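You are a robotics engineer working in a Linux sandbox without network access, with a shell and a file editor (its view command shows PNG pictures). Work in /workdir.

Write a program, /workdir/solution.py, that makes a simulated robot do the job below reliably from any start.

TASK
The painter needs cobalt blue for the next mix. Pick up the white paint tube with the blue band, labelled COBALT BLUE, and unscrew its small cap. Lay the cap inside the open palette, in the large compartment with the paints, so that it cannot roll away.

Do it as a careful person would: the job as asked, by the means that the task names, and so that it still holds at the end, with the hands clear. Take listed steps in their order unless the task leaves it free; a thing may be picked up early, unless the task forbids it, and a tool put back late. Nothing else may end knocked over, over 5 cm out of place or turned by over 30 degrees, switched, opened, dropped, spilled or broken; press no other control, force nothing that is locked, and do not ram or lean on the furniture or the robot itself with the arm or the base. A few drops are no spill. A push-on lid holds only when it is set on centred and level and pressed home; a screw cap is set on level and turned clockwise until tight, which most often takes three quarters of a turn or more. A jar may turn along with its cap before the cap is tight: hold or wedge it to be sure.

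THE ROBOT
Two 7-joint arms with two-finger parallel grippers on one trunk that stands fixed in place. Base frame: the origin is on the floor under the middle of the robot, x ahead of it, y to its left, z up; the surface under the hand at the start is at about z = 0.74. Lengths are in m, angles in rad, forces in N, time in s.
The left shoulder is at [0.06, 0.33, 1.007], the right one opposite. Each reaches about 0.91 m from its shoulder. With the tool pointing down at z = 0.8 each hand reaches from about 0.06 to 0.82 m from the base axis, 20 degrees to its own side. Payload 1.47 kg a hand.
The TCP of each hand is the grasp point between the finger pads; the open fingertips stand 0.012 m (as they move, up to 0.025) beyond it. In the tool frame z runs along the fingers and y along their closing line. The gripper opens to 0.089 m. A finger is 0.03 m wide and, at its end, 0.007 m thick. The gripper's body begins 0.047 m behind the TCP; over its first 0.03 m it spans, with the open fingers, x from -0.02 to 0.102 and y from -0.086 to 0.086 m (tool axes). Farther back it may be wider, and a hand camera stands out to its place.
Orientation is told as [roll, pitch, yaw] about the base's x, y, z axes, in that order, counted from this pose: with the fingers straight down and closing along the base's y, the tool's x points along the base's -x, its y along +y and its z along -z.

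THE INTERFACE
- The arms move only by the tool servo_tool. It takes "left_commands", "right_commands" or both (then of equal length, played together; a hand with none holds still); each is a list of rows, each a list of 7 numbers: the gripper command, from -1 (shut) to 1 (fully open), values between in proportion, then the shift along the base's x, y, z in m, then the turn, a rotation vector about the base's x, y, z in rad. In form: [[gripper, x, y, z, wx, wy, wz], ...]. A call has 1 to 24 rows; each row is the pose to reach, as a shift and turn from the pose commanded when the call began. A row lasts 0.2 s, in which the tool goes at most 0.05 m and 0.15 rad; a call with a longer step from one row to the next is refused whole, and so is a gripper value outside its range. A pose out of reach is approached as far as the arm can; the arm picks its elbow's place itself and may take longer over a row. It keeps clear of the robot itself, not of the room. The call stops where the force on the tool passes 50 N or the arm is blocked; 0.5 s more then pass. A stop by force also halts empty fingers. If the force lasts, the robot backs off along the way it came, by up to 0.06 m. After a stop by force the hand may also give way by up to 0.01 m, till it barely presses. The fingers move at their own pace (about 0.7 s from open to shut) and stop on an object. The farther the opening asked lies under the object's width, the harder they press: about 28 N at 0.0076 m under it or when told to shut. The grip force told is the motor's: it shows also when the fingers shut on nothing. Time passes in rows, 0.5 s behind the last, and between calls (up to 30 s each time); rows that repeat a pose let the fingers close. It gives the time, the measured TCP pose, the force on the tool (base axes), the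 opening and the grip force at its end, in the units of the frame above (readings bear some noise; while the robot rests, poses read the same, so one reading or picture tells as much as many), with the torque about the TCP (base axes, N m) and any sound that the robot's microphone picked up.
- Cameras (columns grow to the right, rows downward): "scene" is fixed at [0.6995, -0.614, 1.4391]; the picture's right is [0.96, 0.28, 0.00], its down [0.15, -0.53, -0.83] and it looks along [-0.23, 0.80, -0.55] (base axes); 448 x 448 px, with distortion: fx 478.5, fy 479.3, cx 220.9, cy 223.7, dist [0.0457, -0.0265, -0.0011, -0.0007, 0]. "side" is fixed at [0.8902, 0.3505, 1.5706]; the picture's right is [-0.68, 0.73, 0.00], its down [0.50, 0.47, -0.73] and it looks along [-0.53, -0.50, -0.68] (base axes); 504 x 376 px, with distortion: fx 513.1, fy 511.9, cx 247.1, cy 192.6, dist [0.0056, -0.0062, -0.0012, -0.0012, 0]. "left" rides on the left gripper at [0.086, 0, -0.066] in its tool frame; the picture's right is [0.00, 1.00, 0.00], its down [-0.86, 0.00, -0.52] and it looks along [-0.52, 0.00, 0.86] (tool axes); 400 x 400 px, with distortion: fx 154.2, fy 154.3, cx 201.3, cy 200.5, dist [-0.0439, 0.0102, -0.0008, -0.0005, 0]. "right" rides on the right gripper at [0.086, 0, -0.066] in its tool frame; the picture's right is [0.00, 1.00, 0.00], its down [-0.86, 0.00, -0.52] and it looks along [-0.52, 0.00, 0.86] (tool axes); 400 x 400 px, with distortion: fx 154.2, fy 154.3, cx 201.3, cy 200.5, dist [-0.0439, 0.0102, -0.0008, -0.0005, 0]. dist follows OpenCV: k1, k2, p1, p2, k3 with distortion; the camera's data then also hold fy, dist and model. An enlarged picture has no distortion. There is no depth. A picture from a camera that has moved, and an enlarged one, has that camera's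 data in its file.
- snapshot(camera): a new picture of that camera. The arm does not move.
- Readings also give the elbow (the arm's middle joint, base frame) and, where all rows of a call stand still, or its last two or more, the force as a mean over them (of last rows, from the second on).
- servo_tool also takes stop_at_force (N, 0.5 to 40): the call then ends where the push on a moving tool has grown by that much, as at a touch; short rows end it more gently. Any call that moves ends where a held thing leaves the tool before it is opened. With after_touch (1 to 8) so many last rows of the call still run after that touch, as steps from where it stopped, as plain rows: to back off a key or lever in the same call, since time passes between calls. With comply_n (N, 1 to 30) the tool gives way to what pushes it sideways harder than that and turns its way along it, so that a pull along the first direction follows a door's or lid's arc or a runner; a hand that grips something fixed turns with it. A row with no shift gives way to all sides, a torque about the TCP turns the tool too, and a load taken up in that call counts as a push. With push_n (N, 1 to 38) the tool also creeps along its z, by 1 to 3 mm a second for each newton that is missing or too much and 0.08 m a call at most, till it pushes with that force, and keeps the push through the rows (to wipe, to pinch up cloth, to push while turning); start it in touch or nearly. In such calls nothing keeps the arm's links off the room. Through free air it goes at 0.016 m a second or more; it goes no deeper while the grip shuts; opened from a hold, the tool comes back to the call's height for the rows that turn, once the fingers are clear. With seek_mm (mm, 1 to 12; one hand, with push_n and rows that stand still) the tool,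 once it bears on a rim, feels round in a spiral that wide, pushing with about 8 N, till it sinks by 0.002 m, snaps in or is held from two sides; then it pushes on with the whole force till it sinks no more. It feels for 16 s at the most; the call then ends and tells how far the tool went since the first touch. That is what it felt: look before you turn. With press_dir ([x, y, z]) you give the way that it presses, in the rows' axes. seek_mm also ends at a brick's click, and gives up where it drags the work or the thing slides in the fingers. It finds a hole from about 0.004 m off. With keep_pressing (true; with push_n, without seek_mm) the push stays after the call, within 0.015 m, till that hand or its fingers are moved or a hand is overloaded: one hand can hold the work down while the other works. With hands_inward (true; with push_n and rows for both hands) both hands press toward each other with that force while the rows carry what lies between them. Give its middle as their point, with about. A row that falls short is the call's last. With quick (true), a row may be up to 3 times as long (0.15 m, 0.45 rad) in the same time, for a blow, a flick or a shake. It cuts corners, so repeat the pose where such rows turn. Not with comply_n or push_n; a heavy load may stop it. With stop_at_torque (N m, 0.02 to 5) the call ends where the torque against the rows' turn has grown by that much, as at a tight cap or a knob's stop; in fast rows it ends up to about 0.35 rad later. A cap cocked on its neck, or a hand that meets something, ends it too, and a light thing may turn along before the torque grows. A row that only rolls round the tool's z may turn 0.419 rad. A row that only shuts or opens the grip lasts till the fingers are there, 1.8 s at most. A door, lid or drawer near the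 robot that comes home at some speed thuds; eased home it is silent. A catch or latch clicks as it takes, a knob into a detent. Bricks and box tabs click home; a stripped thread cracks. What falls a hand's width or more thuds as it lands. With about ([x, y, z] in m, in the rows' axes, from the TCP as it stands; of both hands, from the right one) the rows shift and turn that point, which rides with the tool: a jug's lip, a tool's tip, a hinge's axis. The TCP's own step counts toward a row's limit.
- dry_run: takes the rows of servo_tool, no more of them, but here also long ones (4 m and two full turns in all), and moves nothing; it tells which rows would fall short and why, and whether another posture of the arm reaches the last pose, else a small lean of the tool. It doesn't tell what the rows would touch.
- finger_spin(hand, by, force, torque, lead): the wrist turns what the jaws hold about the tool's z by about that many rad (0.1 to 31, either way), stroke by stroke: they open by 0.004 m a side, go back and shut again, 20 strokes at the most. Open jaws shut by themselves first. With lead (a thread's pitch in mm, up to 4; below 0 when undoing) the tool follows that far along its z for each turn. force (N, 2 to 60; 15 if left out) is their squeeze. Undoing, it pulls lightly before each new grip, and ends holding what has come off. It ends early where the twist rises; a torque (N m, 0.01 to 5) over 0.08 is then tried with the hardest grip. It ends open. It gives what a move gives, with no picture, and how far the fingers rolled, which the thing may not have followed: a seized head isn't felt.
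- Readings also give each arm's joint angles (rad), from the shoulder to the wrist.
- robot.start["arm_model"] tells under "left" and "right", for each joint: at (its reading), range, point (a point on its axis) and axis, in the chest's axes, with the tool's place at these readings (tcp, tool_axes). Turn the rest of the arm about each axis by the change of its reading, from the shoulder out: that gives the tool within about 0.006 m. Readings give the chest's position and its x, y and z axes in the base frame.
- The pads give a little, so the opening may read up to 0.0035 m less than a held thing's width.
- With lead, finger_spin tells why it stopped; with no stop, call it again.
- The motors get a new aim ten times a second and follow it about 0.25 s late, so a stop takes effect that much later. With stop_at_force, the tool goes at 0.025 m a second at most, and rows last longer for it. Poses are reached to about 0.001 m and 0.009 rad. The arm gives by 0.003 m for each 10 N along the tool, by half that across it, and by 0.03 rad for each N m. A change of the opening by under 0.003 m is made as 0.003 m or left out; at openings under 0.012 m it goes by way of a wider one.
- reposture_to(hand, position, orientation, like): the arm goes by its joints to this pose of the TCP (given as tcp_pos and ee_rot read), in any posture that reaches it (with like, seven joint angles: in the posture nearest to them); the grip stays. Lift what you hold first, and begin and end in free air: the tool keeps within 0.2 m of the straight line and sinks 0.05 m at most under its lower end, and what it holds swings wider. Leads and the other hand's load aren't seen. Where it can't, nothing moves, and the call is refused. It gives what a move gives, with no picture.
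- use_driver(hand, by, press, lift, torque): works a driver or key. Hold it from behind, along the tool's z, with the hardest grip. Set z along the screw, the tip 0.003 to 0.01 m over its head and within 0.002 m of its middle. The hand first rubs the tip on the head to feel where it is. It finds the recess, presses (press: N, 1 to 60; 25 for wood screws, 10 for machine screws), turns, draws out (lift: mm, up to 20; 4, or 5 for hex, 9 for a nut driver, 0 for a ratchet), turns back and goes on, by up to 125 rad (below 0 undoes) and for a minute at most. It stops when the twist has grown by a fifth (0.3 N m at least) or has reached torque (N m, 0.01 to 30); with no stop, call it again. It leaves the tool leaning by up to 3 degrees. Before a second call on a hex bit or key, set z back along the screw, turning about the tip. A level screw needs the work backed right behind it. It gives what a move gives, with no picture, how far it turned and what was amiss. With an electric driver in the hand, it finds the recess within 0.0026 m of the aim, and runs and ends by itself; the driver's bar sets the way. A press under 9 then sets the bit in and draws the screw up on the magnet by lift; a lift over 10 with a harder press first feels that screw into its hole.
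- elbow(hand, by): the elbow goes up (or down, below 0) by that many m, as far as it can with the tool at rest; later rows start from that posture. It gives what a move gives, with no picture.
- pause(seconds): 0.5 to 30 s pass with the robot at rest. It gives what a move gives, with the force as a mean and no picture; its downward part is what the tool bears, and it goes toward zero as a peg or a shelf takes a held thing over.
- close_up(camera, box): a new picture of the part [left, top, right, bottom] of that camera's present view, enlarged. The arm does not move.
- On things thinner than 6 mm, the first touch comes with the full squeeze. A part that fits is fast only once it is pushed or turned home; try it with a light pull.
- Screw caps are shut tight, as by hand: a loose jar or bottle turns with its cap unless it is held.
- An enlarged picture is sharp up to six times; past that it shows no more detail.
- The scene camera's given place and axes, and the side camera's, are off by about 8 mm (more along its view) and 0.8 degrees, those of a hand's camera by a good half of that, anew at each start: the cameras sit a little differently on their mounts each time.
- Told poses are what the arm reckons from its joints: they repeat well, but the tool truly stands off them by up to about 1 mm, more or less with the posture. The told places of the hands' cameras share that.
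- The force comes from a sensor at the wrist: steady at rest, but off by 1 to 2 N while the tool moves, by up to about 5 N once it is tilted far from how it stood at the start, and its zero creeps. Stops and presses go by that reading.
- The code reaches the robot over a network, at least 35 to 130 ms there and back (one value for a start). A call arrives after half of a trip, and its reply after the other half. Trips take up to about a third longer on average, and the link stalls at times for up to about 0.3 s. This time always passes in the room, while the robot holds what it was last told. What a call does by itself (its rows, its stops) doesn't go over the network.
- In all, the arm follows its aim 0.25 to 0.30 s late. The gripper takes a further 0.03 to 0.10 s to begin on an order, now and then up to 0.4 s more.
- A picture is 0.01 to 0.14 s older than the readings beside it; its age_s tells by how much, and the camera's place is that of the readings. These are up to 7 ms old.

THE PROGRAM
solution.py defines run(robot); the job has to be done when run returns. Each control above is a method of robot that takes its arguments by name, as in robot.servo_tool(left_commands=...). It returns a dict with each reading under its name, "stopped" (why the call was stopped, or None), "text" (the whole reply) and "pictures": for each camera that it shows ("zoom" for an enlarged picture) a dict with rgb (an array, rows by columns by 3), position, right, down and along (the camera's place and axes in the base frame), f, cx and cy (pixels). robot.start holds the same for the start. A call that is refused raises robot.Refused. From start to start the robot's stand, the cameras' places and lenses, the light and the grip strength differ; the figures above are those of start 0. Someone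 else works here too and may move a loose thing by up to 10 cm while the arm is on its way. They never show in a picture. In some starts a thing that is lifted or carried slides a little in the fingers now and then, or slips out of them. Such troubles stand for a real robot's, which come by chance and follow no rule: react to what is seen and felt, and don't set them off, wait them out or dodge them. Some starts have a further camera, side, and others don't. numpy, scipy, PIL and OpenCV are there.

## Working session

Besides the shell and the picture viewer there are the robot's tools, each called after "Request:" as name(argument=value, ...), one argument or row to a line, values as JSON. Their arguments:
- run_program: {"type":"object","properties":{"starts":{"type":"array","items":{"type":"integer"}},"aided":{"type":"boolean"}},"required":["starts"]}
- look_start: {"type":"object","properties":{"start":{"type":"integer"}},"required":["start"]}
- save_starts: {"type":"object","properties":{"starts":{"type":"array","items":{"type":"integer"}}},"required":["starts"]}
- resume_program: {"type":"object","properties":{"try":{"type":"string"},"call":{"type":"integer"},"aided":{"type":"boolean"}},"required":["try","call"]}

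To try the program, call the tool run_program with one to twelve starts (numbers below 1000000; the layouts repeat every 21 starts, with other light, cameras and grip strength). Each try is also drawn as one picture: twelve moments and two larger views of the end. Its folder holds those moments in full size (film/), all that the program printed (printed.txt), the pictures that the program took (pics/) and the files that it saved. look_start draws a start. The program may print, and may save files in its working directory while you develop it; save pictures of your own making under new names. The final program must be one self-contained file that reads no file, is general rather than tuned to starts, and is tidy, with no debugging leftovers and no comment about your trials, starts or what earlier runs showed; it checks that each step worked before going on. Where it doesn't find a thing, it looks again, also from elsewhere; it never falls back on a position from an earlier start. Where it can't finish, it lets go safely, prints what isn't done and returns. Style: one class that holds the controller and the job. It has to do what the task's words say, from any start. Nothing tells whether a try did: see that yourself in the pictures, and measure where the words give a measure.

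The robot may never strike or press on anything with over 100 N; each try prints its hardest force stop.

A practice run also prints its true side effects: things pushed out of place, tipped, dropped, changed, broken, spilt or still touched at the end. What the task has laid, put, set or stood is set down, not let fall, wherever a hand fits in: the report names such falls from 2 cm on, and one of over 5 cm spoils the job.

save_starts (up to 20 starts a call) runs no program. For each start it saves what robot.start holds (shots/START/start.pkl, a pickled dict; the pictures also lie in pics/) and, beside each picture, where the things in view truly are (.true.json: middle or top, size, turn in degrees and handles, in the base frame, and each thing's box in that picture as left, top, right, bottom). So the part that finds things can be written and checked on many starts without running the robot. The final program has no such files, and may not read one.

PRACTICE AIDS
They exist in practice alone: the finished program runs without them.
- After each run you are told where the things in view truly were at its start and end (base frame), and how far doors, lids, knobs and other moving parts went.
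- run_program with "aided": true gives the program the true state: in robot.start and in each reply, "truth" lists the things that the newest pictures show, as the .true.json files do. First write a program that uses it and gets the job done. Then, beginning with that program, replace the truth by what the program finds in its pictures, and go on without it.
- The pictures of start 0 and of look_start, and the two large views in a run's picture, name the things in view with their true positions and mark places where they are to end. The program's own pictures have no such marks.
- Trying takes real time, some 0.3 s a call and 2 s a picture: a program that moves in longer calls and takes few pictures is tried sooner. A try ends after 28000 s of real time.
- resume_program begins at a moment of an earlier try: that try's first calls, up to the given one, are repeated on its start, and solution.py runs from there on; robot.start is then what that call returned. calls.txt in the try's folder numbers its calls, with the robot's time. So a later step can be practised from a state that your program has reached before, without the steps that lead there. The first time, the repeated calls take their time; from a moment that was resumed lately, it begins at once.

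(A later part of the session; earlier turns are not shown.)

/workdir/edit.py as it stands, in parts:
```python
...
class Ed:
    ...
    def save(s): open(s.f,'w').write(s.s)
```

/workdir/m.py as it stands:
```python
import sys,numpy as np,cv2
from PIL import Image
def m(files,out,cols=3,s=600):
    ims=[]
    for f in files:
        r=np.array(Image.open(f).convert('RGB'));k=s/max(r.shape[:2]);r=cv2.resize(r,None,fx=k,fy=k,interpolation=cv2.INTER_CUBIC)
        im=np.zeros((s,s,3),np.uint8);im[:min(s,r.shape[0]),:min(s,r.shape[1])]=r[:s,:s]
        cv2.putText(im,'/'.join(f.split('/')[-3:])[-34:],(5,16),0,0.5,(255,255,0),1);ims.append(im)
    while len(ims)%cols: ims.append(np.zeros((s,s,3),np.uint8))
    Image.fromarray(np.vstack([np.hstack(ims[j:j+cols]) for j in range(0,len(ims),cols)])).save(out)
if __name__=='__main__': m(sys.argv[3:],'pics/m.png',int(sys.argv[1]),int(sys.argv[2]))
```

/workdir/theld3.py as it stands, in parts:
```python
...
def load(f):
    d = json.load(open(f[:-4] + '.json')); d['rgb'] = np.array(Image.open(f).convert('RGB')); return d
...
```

Request:
run_program(
  starts=[5001,5002,5003,5004,5005,5006,5007,5008,5009,5010,5011,5012],
)

```text
start 5001: the program ran to its end; ended at 198 s after 109 calls; force stops 0; side effects: none; picture: runs/030_start5001/film.png
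truly, at the start (base frame, m): paint tube middle [0.48, 0.004, 0.748], turned -180.0 degrees; tube cap middle [0.48, 0.059, 0.756], turned -180.0 degrees
truly, at the end (base frame, m): paint tube middle [0.48, 0.003, 0.748], turned 180.0 degrees; water mister middle [0.62, 0.54, 0.852], turned -90.0 degrees; rigger brush middle [0.811, -0.258, 0.914], turned 5.0 degrees; paint tube middle [0.686, 0.384, 0.748], turned 98.0 degrees
truly, parts that move: upper paint drawer slides from 0 (shut) to 155 (open) mm: 0 at the start, 0 to 0 on the way, 0 at the end; palette lid turns from 0 (shut) to 109 (open) degrees: 109 at the start, 109 to 109 on the way, 109 at the end; lower paint drawer slides from 0 (shut) to 155 (open) mm: 0 at the start, 0 to 0 on the way, 0 at the end; water mister trigger turns from 0 (shut) to 20 (open) degrees: -0 at the start, -0 to -0 on the way, -0 at the end; bucket handle turns from -36 (shut) to 100 (open) degrees: -36 at the start, -36 to -36 on the way, -36 at the end
Done: the cap is unscrewed and lies in the palette's large compartment.

start 5002: the program ran to its end; ended at 181 s after 81 calls; force stops 0; side effects: none; picture: runs/030_start5002/film.png
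truly, at the start (base frame, m): paint tube middle [0.43, 0.054, 0.748], turned -180.0 degrees; tube cap middle [0.43, 0.109, 0.756], turned -180.0 degrees
truly, at the end (base frame, m): paint tube middle [0.43, 0.054, 0.748], turned 180.0 degrees; rigger brush middle [0.761, -0.208, 0.914], turned 5.0 degrees; paint tube middle [0.636, 0.434, 0.748], turned 98.0 degrees; detail brush middle [0.769, -0.217, 0.901], turned 5.0 degrees; round brush middle [0.771, -0.197, 0.901], turned 5.0 degrees
truly, parts that move: upper paint drawer slides from 0 (shut) to 155 (open) mm: 0 at the start, 0 to 0 on the way, 0 at the end; palette lid turns from 0 (shut) to 109 (open) degrees: 109 at the start, 109 to 109 on the way, 109 at the end; lower paint drawer slides from 0 (shut) to 155 (open) mm: 0 at the start, 0 to 0 on the way, 0 at the end; easel frame turns from 0 (shut) to 7 (open) degrees: 0 at the start, 0 to 0 on the way, 0 at the end; bucket handle turns from -36 (shut) to 100 (open) degrees: -36 at the start, -36 to -36 on the way, -36 at the end
Done: the cap is unscrewed and lies in the palette's large compartment.

start 5003: the program ran to its end; ended at 186 s after 100 calls; force stops 0; side effects: none; picture: runs/030_start5003/film.png
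truly, at the start (base frame, m): paint tube middle [0.43, 0.004, 0.748], turned -180.0 degrees; tube cap middle [0.43, 0.059, 0.756], turned -180.0 degrees; water mister trigger middle [0.57, 0.57, 0.92], turned to -0.0 degrees (shut 0.0, open 20.0)
truly, at the end (base frame, m): paint tube middle [0.431, 0.003, 0.748], turned 179.0 degrees; water mister middle [0.57, 0.54, 0.852], turned -90.0 degrees; rigger brush middle [0.761, -0.26, 0.914], turned 6.0 degrees; detail brush middle [0.769, -0.268, 0.901], turned 6.0 degrees; paint tube middle [0.636, 0.384, 0.748], turned 98.0 degrees; round brush middle [0.771, -0.249, 0.901], turned 6.0 degrees; tube cap middle [0.73, -0.112, 0.903], turned 139.0 degrees; tube cap middle [0.69, 0.392, 0.756], turned 98.0 degrees; palette middle [0.759, -0.123, 0.909], turned -174.0 degrees
truly, parts that move: water mister trigger turns from 0 (shut) to 20 (open) degrees: -0 at the start, -0 to -0 on the way, -0 at the end; upper paint drawer slides from 0 (shut) to 155 (open) mm: 0 at the start, 0 to 0 on the way, 0 at the end; palette lid turns from 0 (shut) to 109 (open) degrees: 109 at the start, 109 to 109 on the way, 109 at the end; lower paint drawer slides from 0 (shut) to 155 (open) mm: 0 at the start, 0 to 0 on the way, 0 at the end; bucket handle turns from -36 (shut) to 100 (open) degrees: -36 at the start, -36 to -36 on the way, -36 at the end
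Done: the cap is unscrewed and lies in the palette's large compartment.

start 5004: the program ran to its end; ended at 156 s after 63 calls; force stops 0; side effects: none; picture: runs/030_start5004/film.png
truly, at the start (base frame, m): paint tube middle [0.48, 0.004, 0.748], turned -180.0 degrees; tube cap middle [0.48, 0.059, 0.756], turned -180.0 degrees
truly, at the end (base frame, m): paint tube middle [0.48, 0.004, 0.748], turned 179.0 degrees; water mister middle [0.62, 0.54, 0.852], turned -90.0 degrees; rigger brush middle [0.811, -0.258, 0.914], turned 5.0 degrees
truly, parts that move: upper paint drawer slides from 0 (shut) to 155 (open) mm: 0 at the start, 0 to 0 on the way, 0 at the end; palette lid turns from 0 (shut) to 109 (open) degrees: 109 at the start, 109 to 109 on the way, 109 at the end; lower paint drawer slides from 0 (shut) to 155 (open) mm: 0 at the start, 0 to 0 on the way, 0 at the end; bucket handle turns from -36 (shut) to 100 (open) degrees: -36 at the start, -36 to -36 on the way, -36 at the end
Done: the cap is unscrewed and lies in the palette's large compartment.

start 5005: the program ran to its end; ended at 150 s after 65 calls; force stops 0; side effects: none; picture: runs/030_start5005/film.png
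truly, at the start (base frame, m): paint tube middle [0.43, 0.054, 0.748], turned -180.0 degrees; tube cap middle [0.43, 0.109, 0.756], turned -180.0 degrees; water mister trigger middle [0.57, 0.62, 0.92], turned to -0.0 degrees (shut 0.0, open 20.0); fan stippler brush middle [0.656, 0.235, 0.744], turned -8.0 degrees
truly, at the end (base frame, m): paint tube middle [0.429, 0.054, 0.748], turned 180.0 degrees; water mister trigger middle [0.57, 0.62, 0.92], turned to -0.0 degrees (shut 0.0, open 20.0); water mister middle [0.57, 0.59, 0.852], turned -90.0 degrees; rigger brush middle [0.761, -0.207, 0.914], turned 5.0 degrees; paint tube middle [0.636, 0.434, 0.748], turned 98.0 degrees; detail brush middle [0.769, -0.216, 0.901], turned 5.0 degrees; round brush middle [0.772, -0.196, 0.901], turned 5.0 degrees
truly, parts that move: water mister trigger turns from 0 (shut) to 20 (open) degrees: -0 at the start, -0 to -0 on the way, -0 at the end; upper paint drawer slides from 0 (shut) to 155 (open) mm: 0 at the start, 0 to 0 on the way, 0 at the end; palette lid turns from 0 (shut) to 109 (open) degrees: 109 at the start, 109 to 109 on the way, 109 at the end; lower paint drawer slides from 0 (shut) to 155 (open) mm: 0 at the start, 0 to 0 on the way, 0 at the end; easel frame turns from 0 (shut) to 7 (open) degrees: 0 at the start, 0 to 0 on the way, 0 at the end; bucket handle turns from -36 (shut) to 100 (open) degrees: -36 at the start, -36 to -36 on the way, -36 at the end
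Done: the cap is unscrewed and lies in the palette's large compartment.

start 5006: the program ran to its end; ended at 157 s after 65 calls; force stops 0; side effects: none; picture: runs/030_start5006/film.png
truly, at the start (base frame, m): paint tube middle [0.43, 0.004, 0.748], turned -180.0 degrees; tube cap middle [0.43, 0.059, 0.756], turned -180.0 degrees
truly, at the end (base frame, m): paint tube middle [0.43, 0.004, 0.748], turned 180.0 degrees; water mister middle [0.57, 0.54, 0.852], turned -90.0 degrees; rigger brush middle [0.761, -0.257, 0.914], turned 5.0 degrees; paint tube middle [0.636, 0.384, 0.748], turned 98.0 degrees; detail brush middle [0.769, -0.266, 0.901], turned 5.0 degrees; round brush middle [0.772, -0.246, 0.901], turned 5.0 degrees; tube cap middle [0.69, 0.392, 0.756], turned 98.0 degrees
truly, parts that move: upper paint drawer slides from 0 (shut) to 155 (open) mm: 0 at the start, 0 to 0 on the way, 0 at the end; palette lid turns from 0 (shut) to 109 (open) degrees: 109 at the start, 109 to 109 on the way, 109 at the end; lower paint drawer slides from 0 (shut) to 155 (open) mm: 0 at the start, 0 to 0 on the way, 0 at the end; bucket handle turns from -36 (shut) to 100 (open) degrees: -36 at the start, -36 to -36 on the way, -36 at the end; easel frame turns from 0 (shut) to 7 (open) degrees: 0 at the start, 0 to 0 on the way, 0 at the end
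Done: the cap is unscrewed and lies in the palette's large compartment.

start 5007: the program ran to its end; ended at 161 s after 63 calls; force stops 0; side effects: none; picture: runs/030_start5007/film.png
truly, at the start (base frame, m): paint tube middle [0.48, 0.004, 0.748], turned -180.0 degrees; tube cap middle [0.48, 0.059, 0.756], turned -180.0 degrees
truly, at the end (base frame, m): paint tube middle [0.481, 0.004, 0.748], turned -179.0 degrees; water mister middle [0.62, 0.54, 0.852], turned -90.0 degrees; rigger brush middle [0.811, -0.257, 0.914], turned 5.0 degrees; paint tube middle [0.686, 0.384, 0.748], turned 98.0 degrees
truly, parts that move: upper paint drawer slides from 0 (shut) to 155 (open) mm: 0 at the start, 0 to 0 on the way, 0 at the end; palette lid turns from 0 (shut) to 109 (open) degrees: 109 at the start, 109 to 109 on the way, 109 at the end; lower paint drawer slides from 0 (shut) to 155 (open) mm: 0 at the start, 0 to 0 on the way, 0 at the end; bucket handle turns from -36 (shut) to 100 (open) degrees: -36 at the start, -36 to -36 on the way, -36 at the end
Done: the cap is unscrewed and lies in the palette's large compartment.

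start 5008: the program ran to its end; ended at 162 s after 65 calls; force stops 0; side effects: none; picture: runs/030_start5008/film.png
truly, at the start (base frame, m): paint tube middle [0.43, 0.054, 0.748], turned -180.0 degrees; tube cap middle [0.43, 0.109, 0.756], turned -180.0 degrees
truly, at the end (base frame, m): paint tube middle [0.429, 0.054, 0.748], turned -180.0 degrees; water mister middle [0.57, 0.59, 0.852], turned -90.0 degrees; rigger brush middle [0.761, -0.207, 0.914], turned 5.0 degrees; paint tube middle [0.636, 0.434, 0.748], turned 98.0 degrees; detail brush middle [0.769, -0.216, 0.901], turned 5.0 degrees; round brush middle [0.772, -0.196, 0.901], turned 5.0 degrees
truly, parts that move: upper paint drawer slides from 0 (shut) to 155 (open) mm: 0 at the start, 0 to 0 on the way, 0 at the end; palette lid turns from 0 (shut) to 109 (open) degrees: 109 at the start, 109 to 109 on the way, 109 at the end; lower paint drawer slides from 0 (shut) to 155 (open) mm: 0 at the start, 0 to 0 on the way, 0 at the end; easel frame turns from 0 (shut) to 7 (open) degrees: 0 at the start, 0 to 0 on the way, 0 at the end; bucket handle turns from -36 (shut) to 100 (open) degrees: -36 at the start, -36 to -36 on the way, -36 at the end
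Done: the cap is unscrewed and lies in the palette's large compartment.

start 5009: the program ran to its end; ended at 158 s after 61 calls; force stops 0; side effects: none; picture: runs/030_start5009/film.png
truly, at the start (base frame, m): paint tube middle [0.43, 0.004, 0.748], turned -180.0 degrees; tube cap middle [0.43, 0.059, 0.756], turned -180.0 degrees
truly, at the end (base frame, m): paint tube middle [0.443, 0.0, 0.748], turned 173.0 degrees; water mister trigger middle [0.57, 0.57, 0.92], turned to -0.0 degrees (shut 0.0, open 20.0); water mister middle [0.57, 0.54, 0.852], turned -90.0 degrees; rigger brush middle [0.761, -0.258, 0.914], turned 5.0 degrees; paint tube middle [0.636, 0.384, 0.748], turned 98.0 degrees; detail brush middle [0.769, -0.267, 0.901], turned 5.0 degrees; round brush middle [0.771, -0.247, 0.901], turned 5.0 degrees; tube cap middle [0.727, -0.105, 0.903], turned -45.0 degrees; tube cap middle [0.69, 0.392, 0.756], turned 98.0 degrees
truly, parts that move: upper paint drawer slides from 0 (shut) to 155 (open) mm: 0 at the start, 0 to 0 on the way, 0 at the end; palette lid turns from 0 (shut) to 109 (open) degrees: 109 at the start, 109 to 109 on the way, 109 at the end; lower paint drawer slides from 0 (shut) to 155 (open) mm: 0 at the start, 0 to 0 on the way, 0 at the end; water mister trigger turns from 0 (shut) to 20 (open) degrees: -0 at the start, -0 to -0 on the way, -0 at the end; bucket handle turns from -36 (shut) to 100 (open) degrees: -36 at the start, -36 to -36 on the way, -36 at the end
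Done: the cap is unscrewed and lies in the palette's large compartment.

start 5010: the program ran to its end; ended at 166 s after 79 calls; force stops 0; side effects: none; picture: runs/030_start5010/film.png
truly, at the start (base frame, m): paint tube middle [0.43, 0.054, 0.748], turned -180.0 degrees; tube cap middle [0.43, 0.109, 0.756], turned -180.0 degrees
truly, at the end (base frame, m): paint tube middle [0.431, 0.055, 0.748], turned -1.0 degrees; water mister middle [0.57, 0.59, 0.852], turned -90.0 degrees; rigger brush middle [0.761, -0.207, 0.914], turned 5.0 degrees; paint tube middle [0.636, 0.434, 0.748], turned 98.0 degrees; detail brush middle [0.769, -0.216, 0.901], turned 5.0 degrees; round brush middle [0.772, -0.196, 0.901], turned 5.0 degrees
truly, parts that move: upper paint drawer slides from 0 (shut) to 155 (open) mm: 0 at the start, 0 to 0 on the way, 0 at the end; palette lid turns from 0 (shut) to 109 (open) degrees: 109 at the start, 109 to 109 on the way, 109 at the end; lower paint drawer slides from 0 (shut) to 155 (open) mm: 0 at the start, 0 to 0 on the way, 0 at the end; easel frame turns from 0 (shut) to 7 (open) degrees: 0 at the start, 0 to 0 on the way, 0 at the end
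Done: the cap is unscrewed and lies in the palette's large compartment.

start 5011: the program ran to its end; ended at 159 s after 67 calls; force stops 0; side effects: none; picture: runs/030_start5011/film.png
truly, at the start (base frame, m): paint tube middle [0.43, 0.005, 0.748], turned -180.0 degrees
truly, at the end (base frame, m): paint tube middle [0.43, 0.004, 0.748], turned 180.0 degrees; water mister middle [0.57, 0.54, 0.852], turned -90.0 degrees; rigger brush middle [0.761, -0.256, 0.914], turned 5.0 degrees; paint tube middle [0.636, 0.384, 0.748], turned 98.0 degrees; detail brush middle [0.769, -0.266, 0.901], turned 5.0 degrees; round brush middle [0.772, -0.246, 0.901], turned 5.0 degrees; tube cap middle [0.69, 0.392, 0.756], turned 98.0 degrees
truly, parts that move: upper paint drawer slides from 0 (shut) to 155 (open) mm: 0 at the start, 0 to 0 on the way, 0 at the end; palette lid turns from 0 (shut) to 109 (open) degrees: 109 at the start, 109 to 109 on the way, 109 at the end; lower paint drawer slides from 0 (shut) to 155 (open) mm: 0 at the start, 0 to 0 on the way, 0 at the end; easel frame turns from 0 (shut) to 7 (open) degrees: 0 at the start, 0 to 0 on the way, 0 at the end
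Done: the cap is unscrewed and lies in the palette's large compartment.

start 5012: the program ran to its end; ended at 163 s after 65 calls; force stops 0; side effects: none; picture: runs/030_start5012/film.png
truly, at the start (base frame, m): paint tube middle [0.43, 0.004, 0.748], turned -180.0 degrees; tube cap middle [0.43, 0.059, 0.756], turned -180.0 degrees
truly, at the end (base frame, m): paint tube middle [0.431, 0.005, 0.748], turned 180.0 degrees; water mister trigger middle [0.57, 0.57, 0.92], turned to -0.0 degrees (shut 0.0, open 20.0); water mister middle [0.57, 0.54, 0.852], turned -90.0 degrees; rigger brush middle [0.761, -0.257, 0.914], turned 5.0 degrees; paint tube middle [0.636, 0.384, 0.748], turned 98.0 degrees; detail brush middle [0.769, -0.266, 0.901], turned 5.0 degrees; round brush middle [0.772, -0.246, 0.901], turned 5.0 degrees; tube cap middle [0.69, 0.392, 0.756], turned 98.0 degrees
truly, parts that move: upper paint drawer slides from 0 (shut) to 155 (open) mm: 0 at the start, 0 to 0 on the way, 0 at the end; palette lid turns from 0 (shut) to 109 (open) degrees: 109 at the start, 109 to 109 on the way, 109 at the end; lower paint drawer slides from 0 (shut) to 155 (open) mm: 0 at the start, 0 to 0 on the way, 0 at the end; water mister trigger turns from 0 (shut) to 20 (open) degrees: -0 at the start, -0 to -0 on the way, -0 at the end; bucket handle turns from -36 (shut) to 100 (open) degrees: -36 at the start, -36 to -36 on the way, -36 at the end; easel frame turns from 0 (shut) to 7 (open) degrees: 0 at the start, 0 to 0 on the way, 0 at the end
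Done: the cap is unscrewed and lies in the palette's large compartment.
```

```bash
cd /workdir && cat > story.py <<'EOF'
# one letter per picture the program took: T table view, d descent to tube, H held tube, c cap views, P palette check, L before laying
import glob, json, sys, numpy as np
M = np.array([[0, -0.8559, -0.5171], [1, 0, 0], [0, -0.5171, 0.8559]])
for run in sorted(sum((glob.glob(a) for a in sys.argv[1:]), [])):
    calls = [l.split() for l in open(run + '/calls.txt')]
    times = [c[1] for c in calls if c[3] in ('snapshot', 'close_up')]
    out = ''
    for f, t in zip([f for f in sorted(glob.glob(run + '/pics/*.json')) if '/000_' not in f and 'true' not in f], times):
        d = json.load(open(f)); A = np.array([d[k] for k in ('right', 'down', 'along')]).T @ M.T
        q = np.array(d['position']) - A @ [0.086, 0, -0.066]; zoom = 'zoom' in f; n = f.split('/')[-1][:3]
        if 'scene' in f: k = ' S'
        elif zoom and d['cy'] > 360: k = ' P' + n
        elif q[2] > 1.1: k = '.'
        elif not zoom and abs(q[2] - 0.98) < 0.004 and q[0] < 0.44: k = ' T%s@%d' % (n, float(t))
        elif not zoom: k = ' L'
        elif abs(q[2] - 0.837) < 0.003 and abs(A[1, 2] - 0.667) < 0.03: k = 'H' + n
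        elif A[1, 2] < -0.55: k = 'c'
        else: k = 'd'
        out += k
    print(run[9:], out, '| spin', [c[1] for c in calls if c[3] == 'finger_spin'], 'pause', [c[1] for c in calls if c[3] == 'pause'], [c[3] for c in calls if c[3] == 'reposture_to'] or '')
EOF
python3 story.py 'runs/030_*'; python3 m.py 4 400 $(for d in runs/030_*; do ls $d/pics/*_zoom.png | tail -1; done) && cp pics/m.png pics/ends.png
```

```text
start5001 .... P012 T018@27dddd T036@45dddd T055@65dddd T073@82ddddH089cccc L P131 | spin ['158.0'] pause ['41.0'] 
start5002 .... P012 T018@28dddd T038@49ddddH053cccc L P098 | spin ['141.4'] pause [] 
start5003 .... P012 T018@28dddd T036@45ddddH051 T059@67ddddH076cccc L P120 | spin ['146.1'] pause ['81.9'] 
start5004 .... P012 T018@28ddddH034cccc L P077 | spin ['116.8'] pause [] 
start5005 .... P012 T018@29ddddH034cccc L P080 | spin ['107.9'] pause [] 
start5006 .... P012 T018@27ddddH034cccc L P079 | spin ['117.6'] pause [] 
start5007 .... P012 T018@29ddddH034cccc L P077 | spin ['118.4'] pause [] 
start5008 .... P012 T018@27ddddH034cccc L P079 | spin ['118.8'] pause [] 
start5009 .... P012 T018@29ddddH034cccc L P075 | spin ['120.5'] pause [] 
start5010 .... P012 T018@28dddd T037@48ddddH053cccc L P096 | spin ['124.3'] pause [] 
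start5011 .... P012 T018@27ddddH034cccc L P081 | spin ['117.6'] pause [] 
start5012 .... P012 T018@28ddddH034cccc L P079 | spin ['121.2'] pause [] 
```

View /workdir/pics/ends.png

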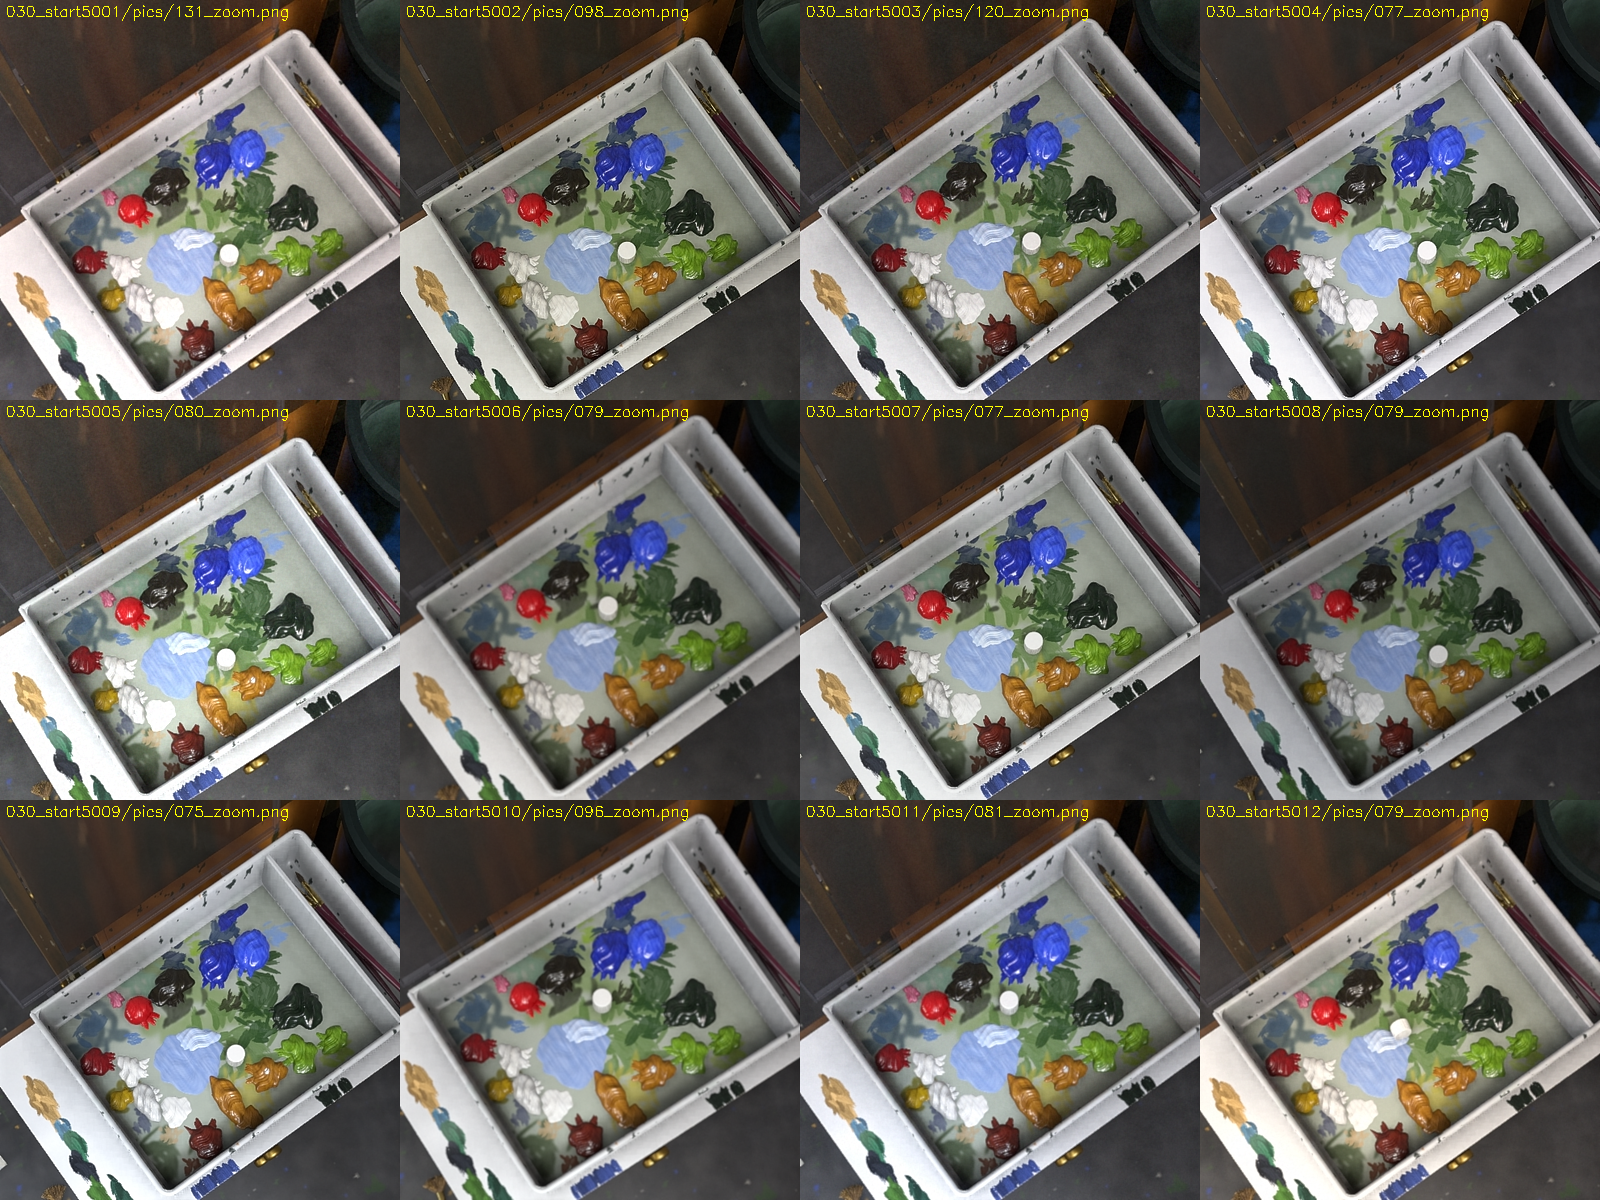

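```bash
cd /workdir && R=runs/030_start; python3 - <<'EOF'
from PIL import Image
Image.open('runs/030_start5012/pics/079_zoom.png').crop((140,170,240,270)).save('pics/c5012.png')
EOF
python3 m.py 4 420 pics/c5012.png ${R}5003/pics/036_right.png ${R}5003/pics/051_zoom.png ${R}5003/pics/059_right.png ${R}5001/pics/018_right.png ${R}5001/pics/036_right.png ${R}5001/pics/055_right.png ${R}5001/pics/073_right.png ${R}5002/pics/018_right.png ${R}5002/pics/038_right.png ${R}5010/pics/018_right.png ${R}5010/pics/037_right.png; for s in 5003 5009 5012; do echo "-- $s"; awk '{printf "%s:%s ", $2, substr($4,1,3)}' $R$s/calls.txt; echo; done
```

```text
-- 5003
1.2:ser 2.8:ser 8.0:ser 8.0:clo 8.2:sna 10.9:ser 10.9:clo 11.1:sna 15.5:ser 15.5:clo 16.7:ser 20.1:ser 24.5:ser 28.7:ser 28.7:sna 30.5:ser 30.5:clo 30.7:clo 34.2:ser 34.2:clo 37.0:ser 37.1:clo 38.6:ser 39.6:ser 40.6:ser 41.7:ser 42.9:ser 44.3:ser 45.7:ser 45.8:sna 47.5:ser 47.6:clo 47.8:clo 51.2:ser 51.3:clo 54.0:ser 54.0:clo 55.5:ser 56.5:ser 57.5:ser 58.5:ser 60.7:ser 60.8:clo 62.4:ser 63.2:ser 64.4:ser 65.4:ser 67.7:ser 67.8:sna 69.8:ser 69.8:clo 70.0:clo 73.4:ser 73.5:clo 76.3:ser 76.3:clo 77.7:ser 78.7:ser 79.8:ser 80.8:ser 81.9:pau 84.2:ser 84.2:clo 88.3:ser 88.4:clo 91.6:ser 94.6:ser 94.6:clo 97.8:ser 100.9:ser 101.0:clo 102.6:ser 102.7:clo 103.7:ser 104.7:ser 108.0:ser 109.3:ser 110.3:ser 111.6:ser 146.1:fin 148.1:ser 150.1:ser 151.5:ser 153.8:ser 154.6:ser 157.4:ser 158.6:ser 160.3:ser 163.9:ser 167.7:ser 171.5:ser 174.1:ser 174.2:sna 176.1:ser 179.1:ser 180.1:ser 181.3:ser 183.1:ser 183.1:clo 186.1:ser 
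-- 5009
1.3:ser 2.9:ser 8.3:ser 8.4:clo 8.7:sna 11.5:ser 11.6:clo 11.9:sna 16.2:ser 16.4:clo 17.6:ser 20.3:ser 24.8:ser 29.1:ser 29.2:sna 30.9:ser 31.0:clo 31.3:clo 34.9:ser 35.0:clo 37.8:ser 37.9:clo 39.4:ser 40.5:ser 41.6:ser 42.7:ser 45.0:ser 45.1:clo 49.3:ser 49.4:clo 52.7:ser 55.8:ser 55.9:clo 59.2:ser 62.3:ser 62.4:clo 64.0:ser 64.1:clo 65.4:ser 66.5:ser 69.7:ser 71.2:ser 120.5:fin 122.6:ser 124.2:ser 126.5:ser 128.1:ser 129.3:ser 130.6:ser 133.5:ser 137.4:ser 141.9:ser 144.6:ser 144.7:sna 146.6:ser 149.7:ser 150.7:ser 152.2:ser 154.9:ser 155.0:clo 158.2:ser 
-- 5012
1.2:ser 2.8:ser 8.0:ser 8.1:clo 8.3:sna 11.0:ser 11.1:clo 11.3:sna 15.7:ser 15.7:clo 17.0:ser 19.9:ser 24.3:ser 28.5:ser 28.6:sna 30.2:ser 30.2:clo 30.4:clo 33.9:ser 34.0:clo 36.8:ser 36.8:clo 38.4:ser 39.4:ser 40.4:ser 41.4:ser 43.6:ser 43.6:clo 47.8:ser 47.9:clo 51.1:ser 54.1:ser 54.2:clo 57.4:ser 60.5:ser 60.6:clo 62.1:ser 62.2:clo 63.2:ser 64.2:ser 67.4:ser 68.8:ser 69.8:ser 71.2:ser 121.2:fin 123.2:ser 124.8:ser 126.3:ser 128.8:ser 129.6:ser 132.3:ser 133.5:ser 135.3:ser 138.9:ser 142.9:ser 146.5:ser 149.1:ser 149.2:sna 151.1:ser 154.2:ser 155.3:ser 156.5:ser 158.6:ser 158.7:clo 162.6:ser 
```

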